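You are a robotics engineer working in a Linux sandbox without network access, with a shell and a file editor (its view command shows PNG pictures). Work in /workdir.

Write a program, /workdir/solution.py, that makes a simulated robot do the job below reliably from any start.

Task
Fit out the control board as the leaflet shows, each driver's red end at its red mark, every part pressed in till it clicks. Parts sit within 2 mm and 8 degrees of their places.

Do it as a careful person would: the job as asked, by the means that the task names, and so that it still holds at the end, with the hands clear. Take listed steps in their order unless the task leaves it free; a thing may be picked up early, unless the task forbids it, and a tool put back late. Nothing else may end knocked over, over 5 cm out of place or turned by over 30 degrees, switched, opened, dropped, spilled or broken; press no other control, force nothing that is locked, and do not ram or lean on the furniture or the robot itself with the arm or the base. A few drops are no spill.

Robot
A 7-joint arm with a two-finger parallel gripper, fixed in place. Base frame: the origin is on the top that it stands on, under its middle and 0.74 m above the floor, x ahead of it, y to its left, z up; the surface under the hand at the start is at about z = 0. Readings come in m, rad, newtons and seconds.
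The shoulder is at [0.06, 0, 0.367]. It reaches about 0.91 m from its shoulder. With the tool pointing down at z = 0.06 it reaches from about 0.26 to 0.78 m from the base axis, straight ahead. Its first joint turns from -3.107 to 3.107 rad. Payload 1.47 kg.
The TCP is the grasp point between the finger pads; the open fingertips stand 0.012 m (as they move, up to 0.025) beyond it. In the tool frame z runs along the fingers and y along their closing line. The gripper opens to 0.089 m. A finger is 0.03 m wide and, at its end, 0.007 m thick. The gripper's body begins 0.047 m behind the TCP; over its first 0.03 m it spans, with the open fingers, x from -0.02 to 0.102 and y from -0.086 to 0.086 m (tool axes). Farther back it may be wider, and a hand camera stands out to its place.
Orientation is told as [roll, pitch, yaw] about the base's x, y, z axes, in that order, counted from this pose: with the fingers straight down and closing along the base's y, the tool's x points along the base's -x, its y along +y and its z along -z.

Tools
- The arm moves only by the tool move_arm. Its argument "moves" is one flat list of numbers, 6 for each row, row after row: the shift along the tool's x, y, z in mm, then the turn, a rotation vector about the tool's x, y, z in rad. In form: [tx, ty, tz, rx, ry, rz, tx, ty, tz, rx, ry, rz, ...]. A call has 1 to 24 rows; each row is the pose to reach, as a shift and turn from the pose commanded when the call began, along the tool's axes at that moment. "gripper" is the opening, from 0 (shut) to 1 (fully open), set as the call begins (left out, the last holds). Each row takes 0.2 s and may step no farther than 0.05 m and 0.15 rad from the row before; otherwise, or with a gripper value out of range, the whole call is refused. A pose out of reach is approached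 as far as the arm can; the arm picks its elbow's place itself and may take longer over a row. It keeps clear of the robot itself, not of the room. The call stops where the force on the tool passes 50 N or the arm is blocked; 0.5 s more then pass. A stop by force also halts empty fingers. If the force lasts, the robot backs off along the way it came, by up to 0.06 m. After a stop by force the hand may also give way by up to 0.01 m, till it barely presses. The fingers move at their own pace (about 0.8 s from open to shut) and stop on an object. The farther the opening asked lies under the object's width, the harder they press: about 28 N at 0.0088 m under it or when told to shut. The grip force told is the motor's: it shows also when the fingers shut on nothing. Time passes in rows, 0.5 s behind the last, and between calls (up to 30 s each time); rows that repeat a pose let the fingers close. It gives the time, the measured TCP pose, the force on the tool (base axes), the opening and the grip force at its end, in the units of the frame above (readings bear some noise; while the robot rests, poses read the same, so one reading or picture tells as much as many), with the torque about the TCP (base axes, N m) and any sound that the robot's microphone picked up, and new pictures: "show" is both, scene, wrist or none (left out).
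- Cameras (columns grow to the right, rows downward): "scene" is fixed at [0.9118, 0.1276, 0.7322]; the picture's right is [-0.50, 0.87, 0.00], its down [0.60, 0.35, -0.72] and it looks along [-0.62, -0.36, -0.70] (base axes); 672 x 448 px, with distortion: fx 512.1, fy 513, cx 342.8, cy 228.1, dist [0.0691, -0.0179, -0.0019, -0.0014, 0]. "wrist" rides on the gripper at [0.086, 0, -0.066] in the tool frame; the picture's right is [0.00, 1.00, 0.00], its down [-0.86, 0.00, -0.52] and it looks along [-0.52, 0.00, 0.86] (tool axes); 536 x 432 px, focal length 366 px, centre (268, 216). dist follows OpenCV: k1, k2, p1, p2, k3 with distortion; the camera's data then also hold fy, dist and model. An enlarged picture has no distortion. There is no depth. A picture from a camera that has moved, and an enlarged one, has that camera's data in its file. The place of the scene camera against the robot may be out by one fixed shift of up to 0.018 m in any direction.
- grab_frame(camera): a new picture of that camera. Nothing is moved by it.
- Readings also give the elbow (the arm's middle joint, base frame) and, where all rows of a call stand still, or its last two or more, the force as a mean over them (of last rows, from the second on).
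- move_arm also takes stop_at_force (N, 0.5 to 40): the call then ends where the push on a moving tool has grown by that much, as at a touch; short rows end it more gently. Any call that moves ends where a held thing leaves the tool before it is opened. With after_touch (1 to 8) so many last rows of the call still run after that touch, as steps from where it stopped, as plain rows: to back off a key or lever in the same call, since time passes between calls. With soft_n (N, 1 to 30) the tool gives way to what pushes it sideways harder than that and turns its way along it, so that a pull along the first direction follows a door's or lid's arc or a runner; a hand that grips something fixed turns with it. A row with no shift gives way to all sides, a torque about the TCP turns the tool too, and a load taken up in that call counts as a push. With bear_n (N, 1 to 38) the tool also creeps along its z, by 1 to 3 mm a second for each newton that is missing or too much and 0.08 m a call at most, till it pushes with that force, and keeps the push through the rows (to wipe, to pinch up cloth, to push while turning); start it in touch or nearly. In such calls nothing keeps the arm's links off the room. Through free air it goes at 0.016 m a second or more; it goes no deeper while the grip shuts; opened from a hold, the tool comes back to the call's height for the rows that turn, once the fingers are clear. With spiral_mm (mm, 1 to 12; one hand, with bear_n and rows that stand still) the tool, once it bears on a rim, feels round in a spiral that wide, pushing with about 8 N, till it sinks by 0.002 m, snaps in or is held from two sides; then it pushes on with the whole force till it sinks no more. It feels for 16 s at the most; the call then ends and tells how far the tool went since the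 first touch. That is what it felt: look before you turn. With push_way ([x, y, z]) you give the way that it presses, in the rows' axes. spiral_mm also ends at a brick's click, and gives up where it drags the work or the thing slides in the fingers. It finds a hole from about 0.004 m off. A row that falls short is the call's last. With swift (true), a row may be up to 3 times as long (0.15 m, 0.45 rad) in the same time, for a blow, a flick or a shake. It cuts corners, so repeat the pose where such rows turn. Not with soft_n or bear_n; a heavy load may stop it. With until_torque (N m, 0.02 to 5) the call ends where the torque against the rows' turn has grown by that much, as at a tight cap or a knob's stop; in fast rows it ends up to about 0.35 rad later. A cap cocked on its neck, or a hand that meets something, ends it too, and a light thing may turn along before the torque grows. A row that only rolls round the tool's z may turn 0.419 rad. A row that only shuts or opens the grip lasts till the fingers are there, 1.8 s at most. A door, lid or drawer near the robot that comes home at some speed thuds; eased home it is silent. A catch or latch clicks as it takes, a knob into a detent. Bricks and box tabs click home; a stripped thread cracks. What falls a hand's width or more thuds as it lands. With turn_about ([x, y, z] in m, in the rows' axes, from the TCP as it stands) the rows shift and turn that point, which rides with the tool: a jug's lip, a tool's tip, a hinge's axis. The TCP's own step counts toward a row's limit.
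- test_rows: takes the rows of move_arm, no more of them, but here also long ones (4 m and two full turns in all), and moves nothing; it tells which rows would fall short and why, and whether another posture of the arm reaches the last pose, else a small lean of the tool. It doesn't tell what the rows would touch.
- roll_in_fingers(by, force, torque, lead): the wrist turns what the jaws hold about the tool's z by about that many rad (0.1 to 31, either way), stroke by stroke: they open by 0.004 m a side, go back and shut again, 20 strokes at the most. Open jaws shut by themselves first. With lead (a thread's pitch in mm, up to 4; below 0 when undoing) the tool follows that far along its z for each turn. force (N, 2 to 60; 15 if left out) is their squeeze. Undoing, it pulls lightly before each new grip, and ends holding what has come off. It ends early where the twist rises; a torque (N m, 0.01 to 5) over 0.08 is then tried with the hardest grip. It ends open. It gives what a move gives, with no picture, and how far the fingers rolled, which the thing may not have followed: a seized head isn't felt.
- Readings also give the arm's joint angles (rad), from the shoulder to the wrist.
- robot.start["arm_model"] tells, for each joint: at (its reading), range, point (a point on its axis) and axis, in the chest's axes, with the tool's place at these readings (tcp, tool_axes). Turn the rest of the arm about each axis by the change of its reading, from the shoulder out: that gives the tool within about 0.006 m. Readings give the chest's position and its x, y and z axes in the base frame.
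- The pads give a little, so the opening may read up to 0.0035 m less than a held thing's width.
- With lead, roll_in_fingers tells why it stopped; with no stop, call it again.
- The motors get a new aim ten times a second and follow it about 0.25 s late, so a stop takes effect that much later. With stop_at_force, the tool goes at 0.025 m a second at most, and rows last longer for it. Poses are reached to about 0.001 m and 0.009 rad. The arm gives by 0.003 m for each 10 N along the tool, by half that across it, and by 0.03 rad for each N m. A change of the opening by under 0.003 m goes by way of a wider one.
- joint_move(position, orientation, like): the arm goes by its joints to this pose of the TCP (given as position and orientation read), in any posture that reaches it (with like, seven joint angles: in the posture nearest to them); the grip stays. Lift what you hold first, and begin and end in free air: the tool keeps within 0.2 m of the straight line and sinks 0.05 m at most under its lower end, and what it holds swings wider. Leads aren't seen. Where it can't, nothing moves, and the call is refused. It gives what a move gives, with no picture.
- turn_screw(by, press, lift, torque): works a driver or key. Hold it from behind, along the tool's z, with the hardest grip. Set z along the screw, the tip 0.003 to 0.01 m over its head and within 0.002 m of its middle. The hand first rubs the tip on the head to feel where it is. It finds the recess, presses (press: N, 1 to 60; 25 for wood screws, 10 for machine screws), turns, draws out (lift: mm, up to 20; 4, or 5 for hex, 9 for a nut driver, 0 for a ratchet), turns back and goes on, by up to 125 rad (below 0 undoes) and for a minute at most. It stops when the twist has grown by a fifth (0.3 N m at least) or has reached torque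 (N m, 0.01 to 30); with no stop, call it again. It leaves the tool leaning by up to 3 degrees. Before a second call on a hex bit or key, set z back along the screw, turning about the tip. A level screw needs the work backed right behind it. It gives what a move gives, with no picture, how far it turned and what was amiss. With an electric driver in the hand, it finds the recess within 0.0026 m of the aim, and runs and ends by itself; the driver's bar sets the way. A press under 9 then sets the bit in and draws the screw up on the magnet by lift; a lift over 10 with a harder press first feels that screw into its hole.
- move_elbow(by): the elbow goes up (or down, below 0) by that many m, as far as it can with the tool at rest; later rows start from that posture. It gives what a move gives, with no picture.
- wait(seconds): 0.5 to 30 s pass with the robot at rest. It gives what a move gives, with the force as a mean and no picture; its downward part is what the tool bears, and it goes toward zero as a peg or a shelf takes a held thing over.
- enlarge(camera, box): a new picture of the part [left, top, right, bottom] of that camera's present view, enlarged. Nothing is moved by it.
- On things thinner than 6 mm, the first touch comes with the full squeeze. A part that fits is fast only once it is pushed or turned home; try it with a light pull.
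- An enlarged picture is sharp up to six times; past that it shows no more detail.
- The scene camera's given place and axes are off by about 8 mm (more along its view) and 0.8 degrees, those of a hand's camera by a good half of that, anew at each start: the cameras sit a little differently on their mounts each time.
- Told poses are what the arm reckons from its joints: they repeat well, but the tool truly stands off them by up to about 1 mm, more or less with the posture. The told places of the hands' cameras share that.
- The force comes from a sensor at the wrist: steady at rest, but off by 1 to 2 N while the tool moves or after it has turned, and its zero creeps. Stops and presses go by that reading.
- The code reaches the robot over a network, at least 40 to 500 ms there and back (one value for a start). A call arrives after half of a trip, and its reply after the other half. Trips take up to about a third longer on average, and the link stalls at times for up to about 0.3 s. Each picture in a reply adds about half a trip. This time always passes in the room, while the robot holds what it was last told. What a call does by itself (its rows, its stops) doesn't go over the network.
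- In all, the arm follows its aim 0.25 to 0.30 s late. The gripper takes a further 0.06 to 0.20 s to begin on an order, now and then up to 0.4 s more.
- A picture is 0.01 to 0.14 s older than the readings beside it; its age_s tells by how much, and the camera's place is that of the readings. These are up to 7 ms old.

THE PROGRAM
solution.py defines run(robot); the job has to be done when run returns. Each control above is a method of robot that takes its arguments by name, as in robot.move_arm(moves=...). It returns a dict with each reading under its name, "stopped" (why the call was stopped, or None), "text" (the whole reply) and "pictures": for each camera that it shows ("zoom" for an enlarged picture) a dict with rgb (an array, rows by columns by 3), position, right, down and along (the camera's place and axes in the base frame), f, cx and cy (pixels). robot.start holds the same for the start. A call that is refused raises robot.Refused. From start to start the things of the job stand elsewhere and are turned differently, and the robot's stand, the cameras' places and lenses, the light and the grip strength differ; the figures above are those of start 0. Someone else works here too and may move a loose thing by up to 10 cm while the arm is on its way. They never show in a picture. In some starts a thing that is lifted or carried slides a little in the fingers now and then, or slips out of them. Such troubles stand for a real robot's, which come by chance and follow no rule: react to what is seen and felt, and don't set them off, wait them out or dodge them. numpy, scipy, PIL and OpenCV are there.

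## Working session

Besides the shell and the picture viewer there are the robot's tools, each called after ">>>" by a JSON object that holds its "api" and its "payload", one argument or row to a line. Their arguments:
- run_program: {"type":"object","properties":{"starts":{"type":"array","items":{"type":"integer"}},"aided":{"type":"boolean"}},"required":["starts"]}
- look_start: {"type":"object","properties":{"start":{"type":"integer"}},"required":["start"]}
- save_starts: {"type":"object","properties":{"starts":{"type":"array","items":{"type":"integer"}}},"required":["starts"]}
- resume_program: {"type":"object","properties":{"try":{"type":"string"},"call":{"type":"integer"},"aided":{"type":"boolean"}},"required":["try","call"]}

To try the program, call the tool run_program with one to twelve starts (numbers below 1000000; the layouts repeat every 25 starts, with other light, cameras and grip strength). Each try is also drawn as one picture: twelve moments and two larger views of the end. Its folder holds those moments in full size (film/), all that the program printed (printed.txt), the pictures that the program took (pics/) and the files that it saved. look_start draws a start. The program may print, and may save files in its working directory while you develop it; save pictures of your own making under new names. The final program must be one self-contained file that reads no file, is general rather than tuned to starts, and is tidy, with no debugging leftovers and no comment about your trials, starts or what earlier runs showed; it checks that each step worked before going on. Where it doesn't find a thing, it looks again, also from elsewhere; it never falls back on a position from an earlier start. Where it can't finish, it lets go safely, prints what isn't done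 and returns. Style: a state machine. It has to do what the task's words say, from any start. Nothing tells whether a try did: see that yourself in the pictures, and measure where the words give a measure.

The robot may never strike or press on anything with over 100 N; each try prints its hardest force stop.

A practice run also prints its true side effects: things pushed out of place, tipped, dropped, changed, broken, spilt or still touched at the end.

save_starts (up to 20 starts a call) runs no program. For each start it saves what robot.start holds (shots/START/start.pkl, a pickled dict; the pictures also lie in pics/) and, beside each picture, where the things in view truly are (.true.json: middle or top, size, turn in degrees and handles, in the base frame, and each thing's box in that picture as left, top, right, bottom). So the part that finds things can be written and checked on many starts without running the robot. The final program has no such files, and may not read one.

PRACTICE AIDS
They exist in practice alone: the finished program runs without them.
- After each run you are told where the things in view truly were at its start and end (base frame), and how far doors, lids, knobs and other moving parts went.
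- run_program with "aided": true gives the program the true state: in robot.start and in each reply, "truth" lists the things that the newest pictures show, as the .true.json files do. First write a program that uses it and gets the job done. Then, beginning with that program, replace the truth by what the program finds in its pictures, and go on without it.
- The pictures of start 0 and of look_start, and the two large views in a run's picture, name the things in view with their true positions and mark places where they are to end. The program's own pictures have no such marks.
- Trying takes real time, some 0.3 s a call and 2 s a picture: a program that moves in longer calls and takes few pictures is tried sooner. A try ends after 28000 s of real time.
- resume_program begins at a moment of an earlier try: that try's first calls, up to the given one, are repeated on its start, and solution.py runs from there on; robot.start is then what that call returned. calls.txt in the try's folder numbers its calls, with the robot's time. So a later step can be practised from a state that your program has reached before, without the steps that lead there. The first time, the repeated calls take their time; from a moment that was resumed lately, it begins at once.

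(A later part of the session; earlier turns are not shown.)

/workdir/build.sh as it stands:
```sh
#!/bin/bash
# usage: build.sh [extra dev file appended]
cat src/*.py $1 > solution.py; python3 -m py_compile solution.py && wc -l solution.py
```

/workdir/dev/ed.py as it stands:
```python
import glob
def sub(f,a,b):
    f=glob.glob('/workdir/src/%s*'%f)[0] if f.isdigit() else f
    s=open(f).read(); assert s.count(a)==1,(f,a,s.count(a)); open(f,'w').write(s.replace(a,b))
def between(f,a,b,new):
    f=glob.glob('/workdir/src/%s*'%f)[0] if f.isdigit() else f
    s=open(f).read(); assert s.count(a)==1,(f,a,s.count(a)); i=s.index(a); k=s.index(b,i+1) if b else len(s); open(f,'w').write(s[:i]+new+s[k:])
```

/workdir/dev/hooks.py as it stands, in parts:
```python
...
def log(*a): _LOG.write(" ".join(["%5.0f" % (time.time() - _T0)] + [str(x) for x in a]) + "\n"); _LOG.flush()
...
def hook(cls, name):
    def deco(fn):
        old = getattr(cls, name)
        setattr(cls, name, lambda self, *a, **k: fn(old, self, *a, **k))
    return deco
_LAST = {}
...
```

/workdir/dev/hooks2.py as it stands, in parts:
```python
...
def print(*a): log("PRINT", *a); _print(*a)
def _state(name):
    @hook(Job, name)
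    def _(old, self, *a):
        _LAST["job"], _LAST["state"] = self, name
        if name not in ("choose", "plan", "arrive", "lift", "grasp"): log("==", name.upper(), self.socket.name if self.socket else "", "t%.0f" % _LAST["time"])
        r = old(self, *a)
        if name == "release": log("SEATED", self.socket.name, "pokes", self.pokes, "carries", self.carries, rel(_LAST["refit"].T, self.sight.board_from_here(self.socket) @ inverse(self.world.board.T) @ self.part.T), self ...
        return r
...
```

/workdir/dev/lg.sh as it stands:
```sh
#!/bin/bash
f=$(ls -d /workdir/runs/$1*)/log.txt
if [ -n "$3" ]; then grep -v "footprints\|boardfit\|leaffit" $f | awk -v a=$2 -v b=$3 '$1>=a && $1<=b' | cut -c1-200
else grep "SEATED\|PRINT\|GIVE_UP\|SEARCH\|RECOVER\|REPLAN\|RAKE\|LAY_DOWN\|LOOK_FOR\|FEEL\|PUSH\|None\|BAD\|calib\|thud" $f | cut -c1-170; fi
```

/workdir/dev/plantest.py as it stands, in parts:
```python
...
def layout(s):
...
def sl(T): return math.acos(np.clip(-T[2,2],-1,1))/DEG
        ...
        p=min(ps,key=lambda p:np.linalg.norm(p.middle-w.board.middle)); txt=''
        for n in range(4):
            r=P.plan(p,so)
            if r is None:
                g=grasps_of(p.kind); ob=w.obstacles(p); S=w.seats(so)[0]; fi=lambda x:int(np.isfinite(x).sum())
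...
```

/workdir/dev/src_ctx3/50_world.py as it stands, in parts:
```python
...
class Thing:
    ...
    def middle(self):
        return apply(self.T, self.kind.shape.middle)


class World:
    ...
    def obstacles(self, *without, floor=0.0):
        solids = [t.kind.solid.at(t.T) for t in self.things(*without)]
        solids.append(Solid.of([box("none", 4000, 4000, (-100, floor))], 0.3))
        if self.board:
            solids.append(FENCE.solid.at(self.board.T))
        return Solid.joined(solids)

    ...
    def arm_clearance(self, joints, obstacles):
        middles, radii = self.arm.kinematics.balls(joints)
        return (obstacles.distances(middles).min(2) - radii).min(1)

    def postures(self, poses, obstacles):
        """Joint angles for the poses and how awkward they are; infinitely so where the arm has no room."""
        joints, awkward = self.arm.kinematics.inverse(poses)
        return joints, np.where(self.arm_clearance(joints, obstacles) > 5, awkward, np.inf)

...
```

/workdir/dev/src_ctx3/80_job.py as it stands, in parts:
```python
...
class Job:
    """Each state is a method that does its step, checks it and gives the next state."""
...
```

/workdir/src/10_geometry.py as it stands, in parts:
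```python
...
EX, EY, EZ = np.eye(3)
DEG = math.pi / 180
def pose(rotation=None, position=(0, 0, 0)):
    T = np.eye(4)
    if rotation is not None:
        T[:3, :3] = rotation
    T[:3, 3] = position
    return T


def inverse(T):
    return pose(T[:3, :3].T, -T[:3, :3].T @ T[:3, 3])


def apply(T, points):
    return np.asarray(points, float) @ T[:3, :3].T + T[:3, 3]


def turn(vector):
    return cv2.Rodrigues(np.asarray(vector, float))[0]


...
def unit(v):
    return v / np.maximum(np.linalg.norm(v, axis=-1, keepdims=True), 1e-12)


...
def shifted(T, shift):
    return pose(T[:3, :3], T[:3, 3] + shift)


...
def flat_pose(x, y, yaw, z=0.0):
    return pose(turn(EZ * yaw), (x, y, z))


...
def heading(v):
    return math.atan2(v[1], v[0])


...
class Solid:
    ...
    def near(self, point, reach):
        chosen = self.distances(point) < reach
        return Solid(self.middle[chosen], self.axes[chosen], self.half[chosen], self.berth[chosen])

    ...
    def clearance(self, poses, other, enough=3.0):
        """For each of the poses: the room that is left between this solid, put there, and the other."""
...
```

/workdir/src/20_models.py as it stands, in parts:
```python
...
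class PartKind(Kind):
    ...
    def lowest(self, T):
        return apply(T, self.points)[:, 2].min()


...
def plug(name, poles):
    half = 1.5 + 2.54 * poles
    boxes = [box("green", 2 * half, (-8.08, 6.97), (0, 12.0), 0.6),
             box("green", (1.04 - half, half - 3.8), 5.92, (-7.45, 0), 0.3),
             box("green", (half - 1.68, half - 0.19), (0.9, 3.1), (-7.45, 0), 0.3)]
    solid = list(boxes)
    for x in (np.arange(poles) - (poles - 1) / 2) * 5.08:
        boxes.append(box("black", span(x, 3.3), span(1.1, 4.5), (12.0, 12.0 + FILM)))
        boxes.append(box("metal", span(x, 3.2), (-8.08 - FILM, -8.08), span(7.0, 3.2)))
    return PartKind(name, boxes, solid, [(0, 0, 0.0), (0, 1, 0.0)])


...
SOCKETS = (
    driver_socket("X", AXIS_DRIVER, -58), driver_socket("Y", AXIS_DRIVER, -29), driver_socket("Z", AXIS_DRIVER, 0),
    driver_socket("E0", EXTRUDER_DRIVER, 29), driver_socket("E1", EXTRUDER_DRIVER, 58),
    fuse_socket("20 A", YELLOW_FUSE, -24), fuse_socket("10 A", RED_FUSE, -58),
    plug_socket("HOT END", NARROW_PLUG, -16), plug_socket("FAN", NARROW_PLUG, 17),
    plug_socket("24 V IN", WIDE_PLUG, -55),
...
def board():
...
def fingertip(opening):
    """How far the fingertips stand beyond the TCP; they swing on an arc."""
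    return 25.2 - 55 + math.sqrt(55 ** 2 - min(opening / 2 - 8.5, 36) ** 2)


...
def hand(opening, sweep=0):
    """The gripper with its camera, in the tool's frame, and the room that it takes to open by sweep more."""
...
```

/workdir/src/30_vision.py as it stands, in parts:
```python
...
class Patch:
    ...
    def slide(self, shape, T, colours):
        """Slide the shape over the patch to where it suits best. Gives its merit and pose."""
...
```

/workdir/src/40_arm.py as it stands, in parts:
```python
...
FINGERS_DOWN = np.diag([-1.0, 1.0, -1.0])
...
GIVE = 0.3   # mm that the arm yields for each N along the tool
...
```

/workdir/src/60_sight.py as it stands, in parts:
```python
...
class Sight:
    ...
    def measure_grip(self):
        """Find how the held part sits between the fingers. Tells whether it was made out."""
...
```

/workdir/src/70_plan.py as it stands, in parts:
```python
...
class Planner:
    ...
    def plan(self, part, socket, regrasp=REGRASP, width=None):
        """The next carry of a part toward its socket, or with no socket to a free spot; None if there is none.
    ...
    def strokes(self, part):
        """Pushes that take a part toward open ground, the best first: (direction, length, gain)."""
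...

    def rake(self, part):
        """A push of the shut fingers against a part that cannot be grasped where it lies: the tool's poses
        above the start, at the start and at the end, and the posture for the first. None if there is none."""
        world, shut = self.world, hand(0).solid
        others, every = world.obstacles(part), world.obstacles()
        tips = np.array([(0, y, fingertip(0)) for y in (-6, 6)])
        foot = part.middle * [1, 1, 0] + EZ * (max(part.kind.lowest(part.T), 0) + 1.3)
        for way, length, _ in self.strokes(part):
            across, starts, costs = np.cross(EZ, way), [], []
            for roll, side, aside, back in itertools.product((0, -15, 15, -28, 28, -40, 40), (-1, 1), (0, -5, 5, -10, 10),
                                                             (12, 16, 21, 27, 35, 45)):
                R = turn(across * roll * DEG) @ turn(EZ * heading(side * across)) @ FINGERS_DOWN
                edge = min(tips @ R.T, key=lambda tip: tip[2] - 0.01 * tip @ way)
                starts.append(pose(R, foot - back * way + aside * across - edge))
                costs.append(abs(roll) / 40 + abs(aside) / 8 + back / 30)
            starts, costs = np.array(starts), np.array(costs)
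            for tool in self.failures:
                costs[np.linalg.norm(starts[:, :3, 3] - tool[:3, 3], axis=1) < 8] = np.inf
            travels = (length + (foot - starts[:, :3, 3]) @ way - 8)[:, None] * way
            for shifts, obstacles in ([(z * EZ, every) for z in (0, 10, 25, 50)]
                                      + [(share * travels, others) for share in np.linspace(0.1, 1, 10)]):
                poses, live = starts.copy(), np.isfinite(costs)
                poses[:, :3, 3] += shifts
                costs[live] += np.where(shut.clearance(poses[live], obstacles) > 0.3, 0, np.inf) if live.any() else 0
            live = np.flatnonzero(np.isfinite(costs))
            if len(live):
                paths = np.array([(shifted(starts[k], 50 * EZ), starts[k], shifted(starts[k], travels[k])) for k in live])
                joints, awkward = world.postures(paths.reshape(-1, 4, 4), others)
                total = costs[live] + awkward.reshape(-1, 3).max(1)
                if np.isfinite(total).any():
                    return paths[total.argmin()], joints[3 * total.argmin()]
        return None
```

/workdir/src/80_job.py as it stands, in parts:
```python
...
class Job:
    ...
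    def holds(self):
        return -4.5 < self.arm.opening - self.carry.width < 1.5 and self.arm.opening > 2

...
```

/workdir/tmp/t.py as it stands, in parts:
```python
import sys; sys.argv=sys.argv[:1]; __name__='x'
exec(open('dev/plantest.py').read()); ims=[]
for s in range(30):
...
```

```bash
cd /workdir && export OMP_NUM_THREADS=1 OPENBLAS_NUM_THREADS=1 && python3 - <<'E'
s=open('dev/plantest.py').read()
s=s.replace("""        for n in range(4):
            r=P.plan(p,so)
""","""        for n in range(6):
            r=P.plan(p,so)
            if r is None:
                t1=time.time(); k=P.rake(p)
                if k:
                    (a,b,c),j=k; d=c[:3,3]-b[:3,3]; r0=np.linalg.norm(p.middle[:2]-[60,0]); p.T=shifted(p.T,d-8*unit(d))
                    txt+=' RAKE(r%.0f>%.0f len %.0f slant %.0f %.1fs)'%(r0,np.linalg.norm(p.middle[:2]-[60,0]),np.linalg.norm(d),sl(b),time.time()-t1); continue
""")
open('dev/plantest.py','w').write(s)
E
(python3 dev/plantest.py 15 21 7 > tmp/p1.txt 2>&1 &) ; python3 dev/plantest.py 6 9 2 2>&1 | tail -12; sleep 15; cat tmp/p1.txt; ./build.sh "dev/hooks.py dev/hooks2.py"
```

```text
[('axis driver', 10456), ('extruder driver', 10456), ('red fuse', 8864), ('yellow fuse', 8864), ('narrow plug', 9408), ('wide plug', 9408), ('relay', 9408), ('stick', 8824)] 4.4
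6 16s B r302 20 A: NONE(r=150 tilt 87 room 0 reach 0 seatroom 966 reach 850) | 10 A: w19 3>3@z17 w19 65>23 | FAN: w15 8>8@z7 w15 60>30@z7 w15 0>0
9 17s B r380 X: w15 37>60@z6 w11 0>0 | 20 A: w19 3>3@z17 w19 65>23 | 10 A: RAKE(r487>508 len 80 slant 0 0.5s) w19 3>3@z17 w19 65>23 | HOT END: w13 30>60@z7 w13 0>0
2 9s B r399 10 A: w5 68>23@z9 w5 68>23 | FAN: w15 15>15
[('axis driver', 10456), ('extruder driver', 10456), ('red fuse', 8864), ('yellow fuse', 8864), ('narrow plug', 9408), ('wide plug', 9408), ('relay', 9408), ('stick', 8824)] 4.0
15 23s B r395 20 A: NONE(r=812 tilt 87 room 118 reach 0 seatroom 958 reach 874) | HOT END: w13 38>52@z7 w13 0>0 | 24 V IN: w23 30>60@z7 w15 0>0 | RELAY: w13 30>60@z6 w13 0>0
21 15s B r458 20 A: RAKE(r733>639 len 108 slant 15 0.2s) w19 5>5@z17 w19 65>23 | FAN: w15 30>60@z7 w15 0>0
7 12s B r377 Z: RAKE(r735>716 len 41 slant 28 0.5s) w14 0>0
2226 solution.py
```

```bash
cd /workdir && export OMP_NUM_THREADS=1 OPENBLAS_NUM_THREADS=1 && cat > tmp/t.py <<'E'
import sys; sys.argv=['x']
exec(open('dev/plantest.py').read().split("if __name__")[0])
for s in (6,15):
    w=layout(s)
    for p in w.loose:
        if 'fuse' in p.kind.name: print(s,p.middle, 'yaw',heading(p.T[:3,0])/DEG, 'radial',heading(p.middle-[60,0,0])/DEG,'board',apply(inverse(w.board.T),p.middle))
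K=w.arm.kinematics
rs=np.arange(80,950,10.)
for sl_ in (-60,-45,-30,-15,0,15,30,40,50,60):
    P=np.array([pose(turn(-EY*sl_*DEG)@FINGERS_DOWN,(60+r,0,0)) for r in rs]); P[:,:3,3]-=25*P[:,:3,2]
    j,a=K.inverse(P); ok=np.isfinite(a); print(sl_, rs[ok].min(), rs[ok].max())
E
python3 tmp/t.py
```

```text
6 [ 257.  -325.     2.3] yaw -144.0 radial -58.77769026126398 board [-328.1  -182.43    2.3 ]
6 [175.   96.    2.3] yaw -142.0 radial 39.85454183206119 board [-88.39 173.24   2.3 ]
15 [ 408.  -245.     2.3] yaw 80.0 radial -35.14642616031948 board [ 57.28 -85.56   2.3 ]
15 [ 726.  -464.     2.3] yaw 1.0 radial -34.86479925813332 board [436.99 -15.56   2.3 ]
-60 80.0 420.0
-45 80.0 490.0
-30 80.0 560.0
-15 100.0 630.0
0 90.0 710.0
15 190.0 770.0
30 80.0 820.0
40 80.0 840.0
50 80.0 850.0
60 80.0 840.0
```

View /workdir/shots/6/pics/000_scene.png

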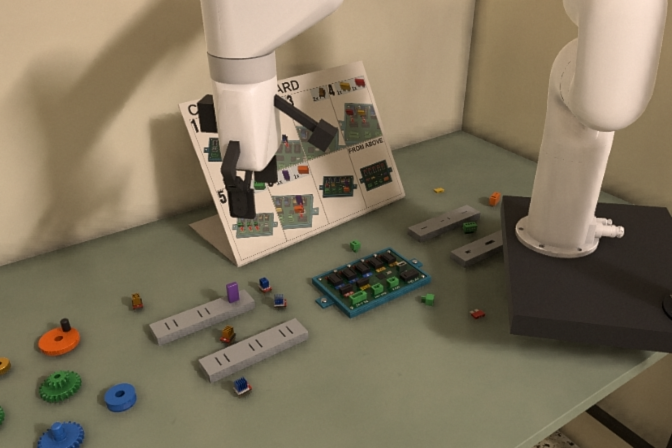

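```bash
cd /workdir && export OMP_NUM_THREADS=1 OPENBLAS_NUM_THREADS=1 && cat > tmp/t.py <<'E'
import sys; sys.argv=['x']
exec(open('dev/plantest.py').read().split("if __name__")[0])
for s,x in ((6,175),(15,726)):
    w=layout(s); P=Planner(w)
    part=[p for p in w.loose if abs(p.middle[0]-x)<1 and 'fuse' in p.kind.name][0]
    st=P.strokes(part); print(s,[(round(heading(a)/DEG),b,round(c)) for a,b,c in st[:24]])
    way=np.array([1.,0,0]) if s==6 else -unit((part.middle-[60,0,0])*[1,1,0]); across=np.cross(EZ,way)
    tips = np.array([(0, y, fingertip(0)) for y in (-6, 6)]); foot=part.middle*[1,1,0]+1.3*EZ
    for roll in (-40,-28,28,40):
      for side in (-1,1):
        R = turn(across * roll * DEG) @ turn(EZ * heading(side * across)) @ FINGERS_DOWN
        edge = min(tips @ R.T, key=lambda tip: tip[2] - 0.01 * tip @ way)
        T=np.array([pose(R, foot - b * way - edge) for b in (12,16,21,27)])
        j,a=w.arm.kinematics.inverse(T)
        print(roll,side,'clear',hand(0).solid.clearance(T,w.obstacles()),'w/o part',hand(0).solid.clearance(T,w.obstacles(part)),'ik',a,'arm',w.arm_clearance(j,w.obstacles()))
E
python3 tmp/t.py
```

```text
6 [(60, np.float64(130.0), 88), (45, np.float64(130.0), 77), (75, np.float64(130.0), 64), (30, np.float64(130.0), 58), (15, np.float64(130.0), 27), (90, np.float64(90.0), 23), (105, np.float64(70.0), 4), (120, np.float64(20.0), -4), (-75, np.float64(130.0), -5), (-90, np.float64(20.0), -6), (135, np.float64(20.0), -8), (0, np.float64(20.0), -10), (-60, np.float64(20.0), -10), (150, np.float64(20.0), -11), (-15, np.float64(20.0), -12), (-105, np.float64(20.0), -12), (-45, np.float64(20.0), -12), (-30, np.float64(20.0), -13), (165, np.float64(20.0), -14), (180, np.float64(20.0), -16), (-120, np.float64(20.0), -17), (-165, np.float64(20.0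), -19), (-135, np.float64(20.0), -20), (-150, np.float64(20.0), -20)]
-40 -1 clear [-54.69 -54.69 -54.69 -54.69] w/o part [-54.69 -54.69 -54.69 -54.69] ik [0.63 0.63 0.63 0.62] arm [-18.01 -21.18 -24.87 -28.87]
-40 1 clear [-54.69 -54.69 -54.69 -54.69] w/o part [-54.69 -54.69 -54.69 -54.69] ik [0.63 0.63 0.63 0.62] arm [-18.2  -21.37 -25.05 -29.04]
-28 -1 clear [-39.82 -41.7  -44.05 -46.87] w/o part [-39.82 -41.7  -44.05 -46.87] ik [0.73 0.73 0.72 0.72] arm [-8.81 -8.82 -8.82 -8.83]
-28 1 clear [-39.82 -41.7  -44.05 -46.87] w/o part [-39.82 -41.7  -44.05 -46.87] ik [0.73 0.73 0.72 0.72] arm [-8.8  -8.81 -8.81 -8.82]
28 -1 clear [ -4.83  -8.83 -13.83 -19.83] w/o part [ -4.83  -8.83 -13.83 -19.83] ik [0.48 0.49 0.51 0.54] arm [51.53 48.8  45.53 41.81]
28 1 clear [ -4.83  -8.83 -13.83 -19.83] w/o part [ -4.83  -8.83 -13.83 -19.83] ik [0.48 0.49 0.51 0.54] arm [51.45 48.72 45.44 41.73]
40 -1 clear [-5.63 -5.72 -5.72 -3.86] w/o part [-0.19 -0.19 -0.19 -3.86] ik [0.29 0.3  0.31 0.32] arm [75.54 75.29 75.08 71.38]
40 1 clear [-5.63 -5.72 -5.72 -3.86] w/o part [-0.19 -0.19 -0.19 -3.86] ik [0.29 0.3  0.31 0.32] arm [75.61 75.36 75.15 71.31]Traceback (most recent call last):
  File "/workdir/tmp/t.py", line 4, in <module>
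    w=layout(s); P=Planner(w)
  File "<string>", line 5, in layout
TypeError: 'numpy.ndarray' object is not callable
```

```bash
cd /workdir && export OMP_NUM_THREADS=1 OPENBLAS_NUM_THREADS=1 && python3 - <<'E'
exec(open('/workdir/dev/ed.py').read())
s=open('/workdir/src/70_plan.py').read()
s=s[:s.index('    def rake(self, part):')]+'''    def rake(self, part):
        """A push of the shut fingers against a part that cannot be grasped where it lies: the tool's poses
        above the start, at the start and at the end, and the posture for the first. None if there is none."""
        world, shut = self.world, hand(0)
        others, every = (world.obstacles(*without).near(part.middle, 400) for without in ([part], []))
        corners = shut.shape.corners.reshape(-1, 3)
        foot = part.middle * [1, 1, 0] + EZ * (max(part.kind.lowest(part.T), 0) + 1.2)
        starts, costs = [], []   # for a push along x
        for roll, pitch, side in itertools.product((0, -15, 15, -25, 25, -33, 33, -42, 42), (0, -12, 12, -25, 25), (-1, 1)):
            R = turn(EX * pitch * DEG) @ turn(EY * roll * DEG) @ turn(EZ * side * math.pi / 2) @ FINGERS_DOWN
            points = corners @ R.T
            low = points[points[:, 2] < points[:, 2].min() + 3]
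            edge = np.array([low[:, 0].max(), (low[:, 1].min() + low[:, 1].max()) / 2, low[:, 2].min()])
            for aside, back in itertools.product((0, -5, 5, -10, 10), (9, 12, 15, 18, 22, 28, 36)):
                starts.append(pose(R, np.array([-back, aside, 0]) - edge))
                costs.append(abs(roll) / 40 + abs(pitch) / 12 + abs(aside) / (4 if pitch else 8) + back / 30)
        for way, length, _ in self.strokes(part):
            poses, cost = flat_pose(*foot[:2], heading(way), foot[2]) @ np.array(starts), np.array(costs)
            for tool in self.failures:
                cost[np.linalg.norm(poses[:, :3, 3] - tool[:3, 3], axis=1) < 8] = np.inf
            stroke = (length + 8) * way
            for shift in [z * EZ for z in (0, 10, 25, 50)] + [share * stroke for share in np.linspace(0.1, 1, 10)]:
                poses, cost = poses[np.isfinite(cost)], cost[np.isfinite(cost)]
                obstacles = others if shift @ way > 0 else every
                cost[shut.solid.clearance(pose(position=shift) @ poses, obstacles) < 0.3] = np.inf
            best = np.argsort(cost)[:np.isfinite(cost).sum()]
            best = best[np.unique(poses[best, :3, :3].round(3), axis=0, return_index=True)[1]]
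            if len(best):
                paths = np.stack([pose(position=shift) @ poses[best] for shift in (50 * EZ, 0 * EZ, stroke)], 1)
                joints, awkward = world.postures(paths.reshape(-1, 4, 4), others)
                total = cost[best] + awkward.reshape(-1, 3).max(1)
                if np.isfinite(total).any():
                    return paths[total.argmin()], joints[3 * total.argmin()]
        return None
'''
open('/workdir/src/70_plan.py','w').write(s)
E
(python3 dev/plantest.py 15 21 > tmp/p1.txt 2>&1 &) ; python3 dev/plantest.py 6 9 7 2>&1 | tail -12; sleep 5; cat tmp/p1.txt
```

```text
[('axis driver', 10456), ('extruder driver', 10456), ('red fuse', 8864), ('yellow fuse', 8864), ('narrow plug', 9408), ('wide plug', 9408), ('relay', 9408), ('stick', 8824)] 3.4
6 22s B r302 20 A: RAKE(r150>276 len 138 slant 42 0.6s) w19 3>3@z17 w19 65>23 | 10 A: w19 3>3@z17 w19 65>23 | FAN: w15 8>8@z7 w15 60>30@z7 w15 0>0
9 19s B r380 X: w15 37>60@z6 w11 0>0 | 20 A: w19 3>3@z17 w19 65>23 | 10 A: RAKE(r487>584 len 118 slant 29 0.5s) w19 5>5@z17 w19 65>23 | HOT END: w13 30>60@z7 w13 0>0
7 14s B r377 Z: RAKE(r735>645 len 108 slant 28 0.8s) w14 0>0
[('axis driver', 10456), ('extruder driver', 10456), ('red fuse', 8864), ('yellow fuse', 8864), ('narrow plug', 9408), ('wide plug', 9408), ('relay', 9408), ('stick', 8824)] 3.6
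15 25s B r395 20 A: RAKE(r812>735 len 138 slant 41 2.4s) w19 10>10@z17 w19 65>23 | HOT END: w13 38>52@z7 w13 0>0 | 24 V IN: w23 30>60@z7 w15 0>0 | RELAY: w13 30>60@z6 w13 0>0
21 23s B r458 20 A: RAKE(r733>649 len 98 slant 25 2.8s) w19 5>5@z17 w19 65>23 | FAN: w15 30>60@z7 w15 0>0
```

```bash
cd /workdir && ./build.sh "dev/hooks.py dev/hooks2.py"
```

```text
2228 solution.py
```

>>> {"api": "run_program", "payload": {
  "starts": [1]
}}

```text
start 1: the program ran to its end; ended at 5076 s after 5023 calls; force stops 0; side effects: none; picture: runs/015_start1/film.png
truly, at the start (base frame, m): extruder driver middle [0.161, 0.275, 0.012], turned -88.0 degrees; axis driver middle [0.347, 0.219, 0.012], turned -26.0 degrees; extruder driver middle [0.287, 0.325, 0.012], turned -148.0 degrees; axis driver middle [0.224, 0.296, 0.02], turned -46.0 degrees; firmware stick middle [0.26, 0.258, 0.027], turned -46.0 degrees; narrow terminal plug middle [0.294, -0.093, 0.01], turned -119.0 degrees; wide terminal plug middle [0.34, -0.067, 0.01], turned 80.0 degrees; narrow terminal plug middle [0.633, -0.072, 0.01], turned -16.0 degrees; blade fuse middle [0.648, -0.122, 0.002], turned -155.0 degrees; bed relay middle [0.449, 0.042, 0.012], turned -94.0 degrees; blade fuse middle [0.572, 0.058, 0.002], turned 65.0 degrees; control board leaflet middle [0.477, 0.329, 0.133], turned -43.0 degrees; module rack middle [0.224, 0.296, 0.008], turned -46.0 degrees; module rack middle [0.11, 0.216, 0.008], turned -45.0 degrees
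truly, at the end (base frame, m): axis driver middle [0.33, 0.09, 0.025], turned -45.0 degrees; extruder driver middle [0.371, 0.049, 0.025], turned -45.0 degrees; axis driver middle [0.289, 0.131, 0.025], turned -45.0 degrees; extruder driver middle [0.351, 0.069, 0.025], turned -45.0 degrees; axis driver middle [0.31, 0.11, 0.025], turned -45.0 degrees; firmware stick middle [0.345, 0.022, 0.036], turned -45.0 degrees; narrow terminal plug middle [0.376, -0.251, 0.01], turned -90.0 degrees; wide terminal plug middle [0.407, -0.371, 0.01], turned -90.0 degrees; narrow terminal plug middle [0.633, -0.072, 0.01], turned -16.0 degrees; blade fuse middle [0.21, 0.501, 0.002], turned 0.0 degrees; bed relay middle [0.325, 0.007, 0.025], turned -45.0 degrees; blade fuse middle [0.253, 0.1, 0.013], turned -45.0 degrees; module rack middle [0.527, -0.046, 0.008], turned -45.0 degrees; module rack middle [0.456, -0.131, 0.008], turned -45.0 degrees; control board leaflet middle [0.477, 0.329, 0.133], turned -43.0 degrees
Trouble: the part has slipped out of the fingers.
Not done: 20 A, 10 A, HOT END, FAN, 24 V IN.
```

```bash
cd /workdir; dev/lg.sh 015 | grep -v FEEL | head -60; tail -1 runs/015_start1/log.txt
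```

```text
   19 calib True (310.5 70.5 -0.3) yaw -45.3 tilt 0.1 [-5.52  2.59  3.27 -0.98 -4.24  8.02]
   97 SEATED X pokes 0 carries 1 [-0.03 -0.02 0.39 | 0.6 -0.1 0.0] True
  128 SEATED Y pokes 0 carries 1 [0.30 -0.07 0.84 | -0.2 0.4 0.1] True
  160 SEATED Z pokes 0 carries 1 [0.45 0.02 1.08 | -0.3 0.3 0.1] True
  196 SEATED E0 pokes 0 carries 1 [0.25 0.12 0.66 | 0.1 0.3 0.1] True
  230 SEATED E1 pokes 0 carries 1 [0.13 0.05 0.61 | 0.1 0.5 0.2] True
  273 == REPLAN 20 A t376
  332 == REPLAN 20 A t430
  381 == REPLAN 20 A t480
  384   plan yellow fuse None 1.3s
  384   plan yellow fuse None 0.5s
  384 == LAY_DOWN 20 A t482
  399 == LOOK_FOR_IT 20 A t504
  478 == REPLAN 20 A t606
  521 == REPLAN 20 A t646
  524   plan yellow fuse None 1.7s
  525   plan yellow fuse None 0.8s
  525 == LAY_DOWN 20 A t649
  538 == LOOK_FOR_IT 20 A t671
  648 == REPLAN 20 A t795
  733 == REPLAN 20 A t882
  834 == LAY_DOWN 20 A t980
  847 == LOOK_FOR_IT 20 A t1001
  954 == REPLAN 20 A t1129
 1034 == REPLAN 20 A t1212
 1077 == REPLAN 20 A t1251
 1157 == REPLAN 20 A t1329
 1158 == LAY_DOWN 20 A t1332
 1174 == LOOK_FOR_IT 20 A t1353
 1183 == GIVE_UP 20 A t1357
 1208 == REPLAN 10 A t1396
 1271 == REPLAN 10 A t1471
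 1329 == REPLAN 10 A t1530
 1346 == REPLAN 10 A t1542
 1349   plan red fuse None 1.6s
 1354 == REPLAN 10 A t1544
 1356   plan red fuse None 1.4s
 1356   plan red fuse None 0.6s
 1356 == LAY_DOWN 10 A t1544
 1370 == LOOK_FOR_IT 10 A t1570
 1378   plan red fuse None 1.1s
 1378 == RAKE 10 A t1577
 1457 == REPLAN 10 A t1687
 1493 == REPLAN 10 A t1722
 1525 == REPLAN 10 A t1753
 1533   grip #664 q 0.19 s 0.25 BAD change [0.00 0.00 0.00 | 0.0 0.0 0.0] w 19.2 
 1533 == LAY_DOWN 10 A t1756
 1548 == LOOK_FOR_IT 10 A t1782
 1588 == REPLAN 10 A t1841
 1654 == REPLAN 10 A t1921
 1675 == REPLAN 10 A t1946
 1701 PRINT Trouble: the part has slipped out of the fingers.
 1701 == RECOVER 10 A t1983
 1702 == LOOK_FOR_IT 10 A t1986
 1713 == GIVE_UP 10 A t1996
 1785 == LAY_DOWN HOT END t2093
 1793 == LOOK_FOR_IT HOT END t2114
 1871 == LAY_DOWN HOT END t2224
 1879 == LOOK_FOR_IT HOT END t2244
 1942   grip #892 q 0.51 s 0.29 BAD change [0.00 0.00 0.00 | 0.0 0.0 0.0] w 14.9 OFF [0.55 1.21 9.62 | -0.2 -0.1 0.1]
 3815 PRINT Not done: 20 A, 10 A, HOT END, FAN, 24 V IN.
```

```bash
cd /workdir && dev/lg.sh 015 262 335 | grep -v "board here\|== " | cut -c1-165
```

```text
  262   plan yellow fuse w18.9 slant 65>23 final True to [289.  83.  20.] grip [ 2.3  0.  30.8] 1.3s
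  267   refit #101 q 0.94 s 0.93 [-0.04 -0.24 -0.56 | 0.5 -0.3 0.1]
  268   refit #102 q 0.79 s 0.88 [0.24 0.08 -0.42 | -0.1 0.2 0.2]
  270    fingers 0.0 -> 19.2 F [-0.1  0.1  0.1]
  273   grip #103 q 0.80 s 0.89  change [0.03 -0.26 0.36 | -0.4 0.7 0.4] w 19.2 
  274   plan yellow fuse w18.9 slant -1>23 final True to [289.  83.  20.] grip [ 2.5  0.1 32.6] 0.6s
  275   grip #104 q 0.80 s 0.88  change [-0.15 0.03 0.21 | -0.0 0.3 -0.0] w 19.2 
  280   grip #105 q 0.78 s 0.93  change [0.21 -0.07 -0.20 | 0.2 0.8 -0.0] w 19.2 
  287   grip #108 q 0.41 s 0.89  change [0.07 -0.06 -0.03 | 0.0 0.4 0.1] w 19.2 OFF [0.53 -0.51 9.74 | -0.4 0.0 -0.2]
  288   grip #109 q 0.14 s 0.89  change [-0.03 0.02 -0.02 | 0.1 -0.4 0.0] w 19.2 OFF [-0.17 -0.36 8.81 | 0.6 -0.0 0.2]
  289    ! t392 [297.5  90.7  57.1] F [-0.3 -0.2  0.4] stopped in row 7: force
  291   grip #110 q 0.21 s 0.92  change [-0.13 0.10 0.16 | 0.0 0.1 0.0] w 19.2 OFF [-0.28 -0.06 5.77 | 0.4 -0.0 0.2]
  296   grip #113 q 0.30 s 0.86  change [0.11 -0.10 -0.12 | 0.1 -0.1 0.1] w 19.2 OFF [-0.31 0.69 8.30 | -0.0 0.3 -0.0]
  297   grip #114 q 0.29 s 0.83  change [0.08 -0.01 -0.02 | 0.1 1.0 0.2] w 19.2 OFF [0.82 1.46 8.28 | -1.0 0.3 -0.2]
  298   grip #115 q 0.26 s 0.90  change [-0.03 0.02 -0.01 | 0.2 -0.6 -0.0] w 19.2 OFF [-0.11 1.94 8.17 | 0.6 -0.4 -0.3]
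  300    ! t402 [296.7  90.2  57.5] F [0.4 0.4 1.6] stopped in row 8: force
  302   grip #116 q 0.08 s 0.92  change [0.98 0.02 -0.55 | -0.1 3.5 0.0] w 19.2 OFF [-0.35 0.06 6.52 | -2.9 -0.3 -0.2]
  306   grip #119 q 0.23 s 0.94  change [0.20 -0.04 -0.20 | -0.1 0.5 0.1] w 19.2 OFF [0.50 -0.47 8.26 | -1.0 -0.1 -0.3]
  307   grip #120 q 0.24 s 0.95  change [0.01 0.00 -0.01 | -0.0 0.1 0.0] w 19.2 OFF [0.51 -0.26 8.39 | -0.0 -0.0 0.2]
  309   grip #121 q 0.20 s 0.96  change [0.01 -0.00 -0.01 | 0.0 -0.0 0.0] w 19.2 OFF [0.48 -0.05 8.32 | -0.0 -0.0 0.2]
  311   grip #122 q 0.36 s 0.94  change [0.03 -0.00 -0.03 | -0.0 -0.0 -0.0] w 19.2 OFF [-0.54 -0.23 8.30 | -0.0 -0.0 -0.3]
  314    ! t414 [297.7  92.1  56.1] F [ 0.5  0.  -0.5] stopped in row 8: force
  315   grip #123 q 0.24 s 0.96  change [-0.03 0.06 0.05 | -0.0 0.1 -0.0] w 19.2 OFF [0.49 -0.48 5.33 | -0.2 -0.0 0.3]
  320   grip #126 q 0.29 s 0.96  change [0.03 -0.05 -0.05 | 0.0 -0.1 0.0] w 19.2 OFF [0.35 0.35 8.22 | -0.1 -0.1 -0.3]
  321   grip #127 q 0.30 s 0.97  change [0.02 -0.00 -0.02 | 0.0 0.0 0.0] w 19.2 OFF [0.55 1.16 8.13 | -0.1 -0.1 0.2]
  323   grip #128 q 0.29 s 0.96  change [-0.02 0.00 0.01 | 0.0 -0.0 0.0] w 19.2 OFF [0.43 1.18 8.12 | -0.1 -0.1 0.1]
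  324   grip #129 q 0.29 s 0.96  change [-0.01 0.00 0.01 | 0.0 0.0 0.0] w 19.2 OFF [0.42 1.20 8.12 | -0.1 -0.1 0.1]
  326    ! t426 [296.8  90.8  56.5] F [ 0.   0.1 -0.8] stopped in row 8: force
  327   grip #130 q 0.05 s 0.82  change [0.32 0.14 -0.15 | 0.1 1.6 -0.1] w 19.2 OFF [0.19 0.60 5.63 | -1.7 -0.3 0.2]
  332   grip #133 q 0.04 s 0.93  change [0.37 -0.09 -0.33 | -0.1 2.4 0.1] w 19.2 OFF [1.12 -0.14 8.74 | -2.2 0.4 -0.1]
  334   plan yellow fuse w18.9 slant -1>33 final True to [289.  83.  20.] grip [ 4.6  0.  31.3] 1.4s
```

```bash
cd /workdir && dev/lg.sh 015 1713 1790 | grep -v "board here\|== " | cut -c1-165 | head -40; grep "OFF" runs/015_start1/log.txt | awk '{for(i=1;i<=NF;i++) if($i=="OFF") print $1,$(i+1),$(i+2),$(i+3)}' | tr -d '[' | awk '$4<7.3 && $1>1713 {printf "%s:%s,%s,%s  ",$1,$2,$3,$4}' | cut -c1-2500; echo; grep "SEATED [RU]" runs/015_start1/log.txt
```

```text
 1713   #752 id red fuse mid [253.  100.2  13. ] yaw -44 tilt 86 q 0.80 s 0.82 (free 0.80 0.82 low 10.3) FREE d 168 2.3s
 1713 #753 scan: loose 7 racks 4 strays 23
 1714    swing True [-0.38 -0.03  0.    3.01 -0.    0.17  0.4 ] got [-0.13 -0.04 -0.27  3.   -0.07  0.18  0.45] F [ 0.   0.5 -0.3]
 1716   #754 id wide plug mid [339.1 -67.    9.6] yaw 80 tilt 0 q 0.89 s 0.92 (free 0.90 0.93 low -0.5) rest d 169 1.6s
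 1718   #755 id narrow plug mid [293.2 -93.2   9.8] yaw -119 tilt 0 q 0.92 s 0.93 (free 0.92 0.93 low -0.1) rest d 169 1.5s
 1718 #756 scan: loose 7 racks 4 strays 23
 1720   plan narrow plug w13.2 slant 8>8 final True to [274.  57.  22.] grip [ 1.3  0.  29.4] 1.8s
 1721    swing True [-0.4   0.03  0.02  2.89  0.04  0.35  0.08] got [-0.11  0.03 -0.27  2.89  0.07  0.36  0.07] F [ 0.   0.3 -0.3]
 1722   refit #757 q 0.93 s 0.93 [0.54 -0.21 -0.44 | 0.2 -0.2 0.2]
 1723   refit #758 q 0.87 s 0.94 [-0.30 0.47 0.11 | -0.2 0.1 -0.0]
 1724    fingers 0.0 -> 13.2 F [-0.2  0.   0.1]
 1726   grip #759 q 0.60 s 0.90  change [0.19 -0.03 -0.10 | 0.1 -0.3 0.1] w 13.2 
 1728   grip #760 q 0.58 s 0.91  change [0.10 -0.01 -0.14 | -0.1 -0.2 0.1] w 13.2 
 1732   grip #763 q 0.52 s 0.86  change [-0.14 0.03 0.21 | -0.1 0.2 0.2] w 13.2 OFF [0.10 -0.26 10.43 | 0.5 -0.2 -0.1]
 1733    ! t2029 [275.9  58.6  57.1] F [ 0.3  0.2 -0.4] stopped in row 10: force
 1735   grip #764 q 0.51 s 0.87  change [0.05 -0.02 -0.03 | 0.1 0.1 0.0] w 13.2 OFF [-0.15 0.07 6.15 | 0.6 -0.1 -0.2]
 1738   grip #767 q 0.53 s 0.87  change [-0.06 0.00 0.05 | 0.0 -0.1 0.0] w 13.2 OFF [-0.03 0.08 9.30 | -0.3 -0.1 -0.2]
 1739    ! t2036 [276.1  58.7  57.3] F [ 0.3  0.1 -0.8] stopped in row 8: force
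 1740   grip #768 q 0.51 s 0.88  change [0.04 -0.01 -0.03 | 0.0 0.1 0.0] w 13.2 OFF [-0.32 0.49 6.17 | -0.2 -0.0 -0.2]
 1744   grip #771 q 0.53 s 0.88  change [0.03 -0.01 -0.05 | 0.0 -0.1 -0.0] w 13.2 OFF [-0.93 -0.57 9.60 | -0.2 -0.0 -0.2]
 1745   grip #772 q 0.52 s 0.84  change [-0.07 0.02 0.08 | -0.1 0.0 0.0] w 13.2 OFF [-0.04 -0.64 9.54 | -0.2 -0.1 0.2]
 1747    ! t2045 [276.   58.6  56.9] F [0.6 0.5 0.1] stopped in row 8: force
 1748   grip #773 q 0.51 s 0.87  change [0.11 -0.02 -0.13 | 0.1 0.3 -0.1] w 13.2 OFF [0.02 0.20 6.36 | 0.3 0.0 0.3]
 1752   grip #776 q 0.54 s 0.90  change [0.11 -0.01 -0.11 | 0.0 0.0 -0.1] w 13.2 OFF [-0.12 -1.76 9.62 | -0.1 0.0 -0.0]
 1753    ! t2052 [275.   57.4  58.4] F [0.3 0.2 0.9] stopped in row 6: force
 1754   grip #777 q 0.53 s 0.87  change [0.05 -0.01 -0.05 | 0.0 0.0 -0.0] w 13.2 OFF [-0.12 -1.82 8.06 | -0.1 0.1 -0.0]
 1757   grip #780 q 0.53 s 0.88  change [0.01 -0.00 -0.01 | 0.0 -0.0 0.0] w 13.2 OFF [0.79 0.52 9.11 | -0.1 0.1 -0.1]
 1758    ! t2059 [276.8  58.8  58.6] F [-2.4  0.2  1.2] stopped in row 3: force
 1759   grip #781 q 0.53 s 0.89  change [-0.03 -0.01 0.05 | 0.0 0.1 -0.0] w 13.2 OFF [0.18 0.59 8.08 | -0.2 0.3 -0.1]
 1763   grip #784 q 0.53 s 0.88  change [-0.02 0.01 0.02 | 0.0 0.1 -0.1] w 13.2 OFF [-0.81 1.04 9.51 | 0.0 0.2 0.0]
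 1764   grip #785 q 0.51 s 0.82  change [0.04 -0.12 -0.05 | 0.6 0.1 0.0] w 13.2 OFF [-0.78 0.95 9.34 | 0.1 0.2 -0.0]
 1765    ! t2066 [276.1  59.3  59.1] F [ 0.  -2.5  0.5] stopped in row 4: force
 1766   grip #786 q 0.53 s 0.87  change [-0.11 0.12 0.12 | -0.4 -0.2 0.1] w 13.2 OFF [-0.15 0.35 8.38 | -0.3 -0.3 -0.1]
 1769   grip #789 q 0.53 s 0.89  change [0.27 -0.01 -0.22 | -0.1 0.5 0.1] w 13.2 OFF [0.78 2.93 9.54 | 0.4 -0.3 -0.1]
 1770   grip #790 q 0.53 s 0.89  change [-0.18 0.03 0.22 | -0.0 -0.0 0.1] w 13.2 OFF [0.83 2.99 9.17 | 0.4 0.1 -0.2]
 1771   grip #791 q 0.52 s 0.81  change [0.01 -0.03 -0.02 | 0.2 -0.0 0.1] w 13.2 OFF [-0.18 3.13 9.11 | -0.1 0.2 0.1]
 1772   grip #792 q 0.54 s 0.88  change [-0.20 0.06 0.15 | -0.2 -0.3 0.0] w 13.2 OFF [0.37 1.95 9.05 | -0.3 -0.5 0.2]
 1774    ! t2078 [278.7  60.7  58.1] F [-0.1  0.   0.7] stopped in row 6: force
 1775   grip #793 q 0.51 s 0.84  change [0.15 -0.03 -0.21 | 0.0 -0.1 -0.0] w 13.2 OFF [0.40 3.54 7.79 | 0.1 0.1 -0.3]
 1778   grip #796 q 0.52 s 0.84  change [0.03 -0.01 -0.03 | 0.0 0.0 -0.1] w 13.2 OFF [-0.58 -0.69 9.46 | -0.0 0.1 0.3]
1735:-0.15,0.07,6.15  1740:-0.32,0.49,6.17  1748:0.02,0.20,6.36  1816:-0.15,-0.03,6.31  1822:-0.26,-0.40,6.97  1836:-0.24,-0.35,6.52  1855:-0.22,-0.12,6.56  1869:0.12,-0.57,7.07  1903:0.77,0.09,6.84  1918:0.43,0.24,7.01  1931:0.88,0.09,6.48  1996:0.26,-0.12,6.83  2019:0.54,0.16,7.03  2153:0.60,0.19,6.22  2241:0.01,0.02,6.17  2267:-0.23,0.25,6.98  2288:0.01,0.37,6.84  2330:-0.04,-0.08,6.21  2338:0.00,0.01,6.23  2365:0.07,-0.24,6.36  2416:0.47,0.03,6.63  2429:0.45,0.36,6.68  2452:0.13,0.16,6.49  2490:0.33,0.17,6.33  2496:0.30,0.33,6.86  2534:0.16,0.11,6.39  2626:-0.44,-0.17,6.50  2694:0.46,0.25,6.66  2699:0.29,0.18,6.78  2740:0.46,0.11,6.39  2747:0.36,0.27,6.24  2756:-0.14,0.23,6.64  2783:0.27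,-0.09,7.00  2823:-0.17,0.12,6.06  2830:-0.13,-0.37,6.15  2839:0.00,0.40,6.59  2854:-0.01,0.14,7.27  2910:0.17,0.19,6.02  2916:0.46,0.33,6.11  2979:0.30,0.22,6.08  2986:0.29,-0.04,6.91  3056:0.53,0.09,6.17  3074:0.48,-0.08,7.17  3091:0.81,0.19,7.07  3142:0.63,0.23,7.13  3158:0.42,0.15,7.12  3164:0.38,0.10,7.21  3172:0.18,0.07,6.19  3220:0.50,0.21,6.18  3226:0.45,0.03,5.95  3257:0.40,0.08,6.49  3303:-0.74,-0.01,7.20  3309:-0.55,0.05,6.76  3325:-0.46,0.04,6.46  3341:-0.42,-0.09,6.47  3432:-1.08,0.70,6.58  3517:-1.84,-0.43,6.52  3559:-2.24,-0.56,5.90  3570:-2.45,-0.82,7.13  3579:-2.16,-0.65,5.69  3606:-2.23,-0.80,6.38  3659:0.18,-0.40,7.16  3667:0.20,-0.25,7.08  3672:-0.08,-0.03,6.76  3685:0.34,-0.26,7.10  3686:0.35,-0.26,7.10  3687:0.27,-0.25,6.99  3689:0.40,-0.46,6.74  3707:1.98,1.93,6.01  3746:-0.08,-0.30,5.07  3753:0.03,0.05,6.90  3758:-0.18,-0.48,4.82  3768:-0.23,-0.56,4.85  3781:-0.67,-0.44,7.22  

 3787 SEATED RELAY pokes 5 carries 7 [0.05 -0.42 0.07 | 0.5 -0.1 -0.3] True
 3814 SEATED USB pokes 0 carries 1 [1.03 -0.16 1.11 | -0.5 -0.5 0.3] True
```

```bash
cd /workdir && python3 - <<'E'
exec(open('/workdir/dev/ed.py').read())
sub('20','5.92, (-7.45, 0), 0.3)','5.92, (-7.9, 0), 0.3)')
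sub('20','(0.9, 3.1), (-7.45, 0), 0.3)','(0.9, 3.1), (-7.9, 0), 0.3)')
s=open('/workdir/dev/hooks2.py').read()
s=s.replace('''        r = old(self, *a)
''','''        if time.time() - _T0 > _CAP[0] and not self.world.held or time.time() - _T0 > _CAP[0] + 120: print("DEV CAP"); return None
        r = old(self, *a)
''').replace("def _state(name):","_CAP = [1300]\ndef _state(name):")
open('/workdir/dev/hooks2.py','w').write(s)
E
cat > dev/exp4.py <<'E'

_CAP[0] = 620
@hook(Job, "survey")
def _(old, self):
    self.given_up += SOCKETS[:5]; return old(self)
def _press(self):
    arm, part, clicks = self.arm, self.part, self.arm.clicks
    home = shifted(arm.aim, EZ * (self.seat - arm.tool @ part.grip)[2, 3]); _LAST["state"] = "feel"
    for force in (4, 7, 10, 14, 18, 23, 30):
        arm.slide(shifted(home, -EZ * (1.5 + GIVE * force)), step=0.6, stop_at_force=force)
        log("  PRESS", force, "aim %.2f" % (arm.aim[2, 3] - home[2, 3]))
        self.sight.measure_grip()
        if arm.clicks > clicks: return self.release
        if force > 6 and arm.aim[2, 3] - home[2, 3] > part.kind.foot - 0.3 or not arm.stopped or not self.holds(): break
    return self.feel
Job.press = _press
E
./build.sh "dev/hooks.py dev/hooks2.py dev/exp4.py"
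```

```text
2246 solution.py
```

>>> {"api": "run_program", "payload": {
  "starts": [1]
}}

```text
start 1: the program ran to its end; ended at 593 s after 421 calls; force stops 0; side effects: none; picture: runs/016_start1/film.png
truly, at the start (base frame, m): extruder driver middle [0.161, 0.275, 0.012], turned -88.0 degrees; axis driver middle [0.347, 0.219, 0.012], turned -26.0 degrees; extruder driver middle [0.287, 0.325, 0.012], turned -148.0 degrees; axis driver middle [0.224, 0.296, 0.02], turned -46.0 degrees; firmware stick middle [0.26, 0.258, 0.027], turned -46.0 degrees; narrow terminal plug middle [0.294, -0.093, 0.01], turned -119.0 degrees; wide terminal plug middle [0.34, -0.067, 0.01], turned 80.0 degrees; narrow terminal plug middle [0.633, -0.072, 0.01], turned -16.0 degrees; blade fuse middle [0.648, -0.122, 0.002], turned -155.0 degrees; bed relay middle [0.449, 0.042, 0.012], turned -94.0 degrees; blade fuse middle [0.572, 0.058, 0.002], turned 65.0 degrees; control board leaflet middle [0.477, 0.329, 0.133], turned -43.0 degrees; module rack middle [0.224, 0.296, 0.008], turned -46.0 degrees; module rack middle [0.11, 0.216, 0.008], turned -45.0 degrees
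truly, at the end (base frame, m): axis driver middle [0.116, 0.39, 0.012], turned 113.0 degrees; extruder driver middle [0.161, 0.275, 0.012], turned -88.0 degrees; axis driver middle [0.347, 0.219, 0.012], turned -26.0 degrees; extruder driver middle [0.287, 0.325, 0.012], turned -148.0 degrees; axis driver middle [0.224, 0.296, 0.02], turned -46.0 degrees; firmware stick middle [0.345, 0.022, 0.036], turned -45.0 degrees; narrow terminal plug middle [0.274, 0.056, 0.024], turned -45.0 degrees; wide terminal plug middle [0.246, 0.084, 0.024], turned -45.0 degrees; narrow terminal plug middle [0.297, 0.033, 0.024], turned -45.0 degrees; blade fuse middle [0.29, 0.083, 0.024], turned -45.0 degrees; bed relay middle [0.325, 0.007, 0.026], turned -46.0 degrees; blade fuse middle [0.266, 0.107, 0.024], turned -45.0 degrees; module rack middle [0.527, -0.046, 0.008], turned -45.0 degrees; module rack middle [0.456, -0.131, 0.008], turned -45.0 degrees; control board leaflet middle [0.477, 0.329, 0.133], turned -43.0 degrees
Not done: X, Y, Z, E0, E1.
```

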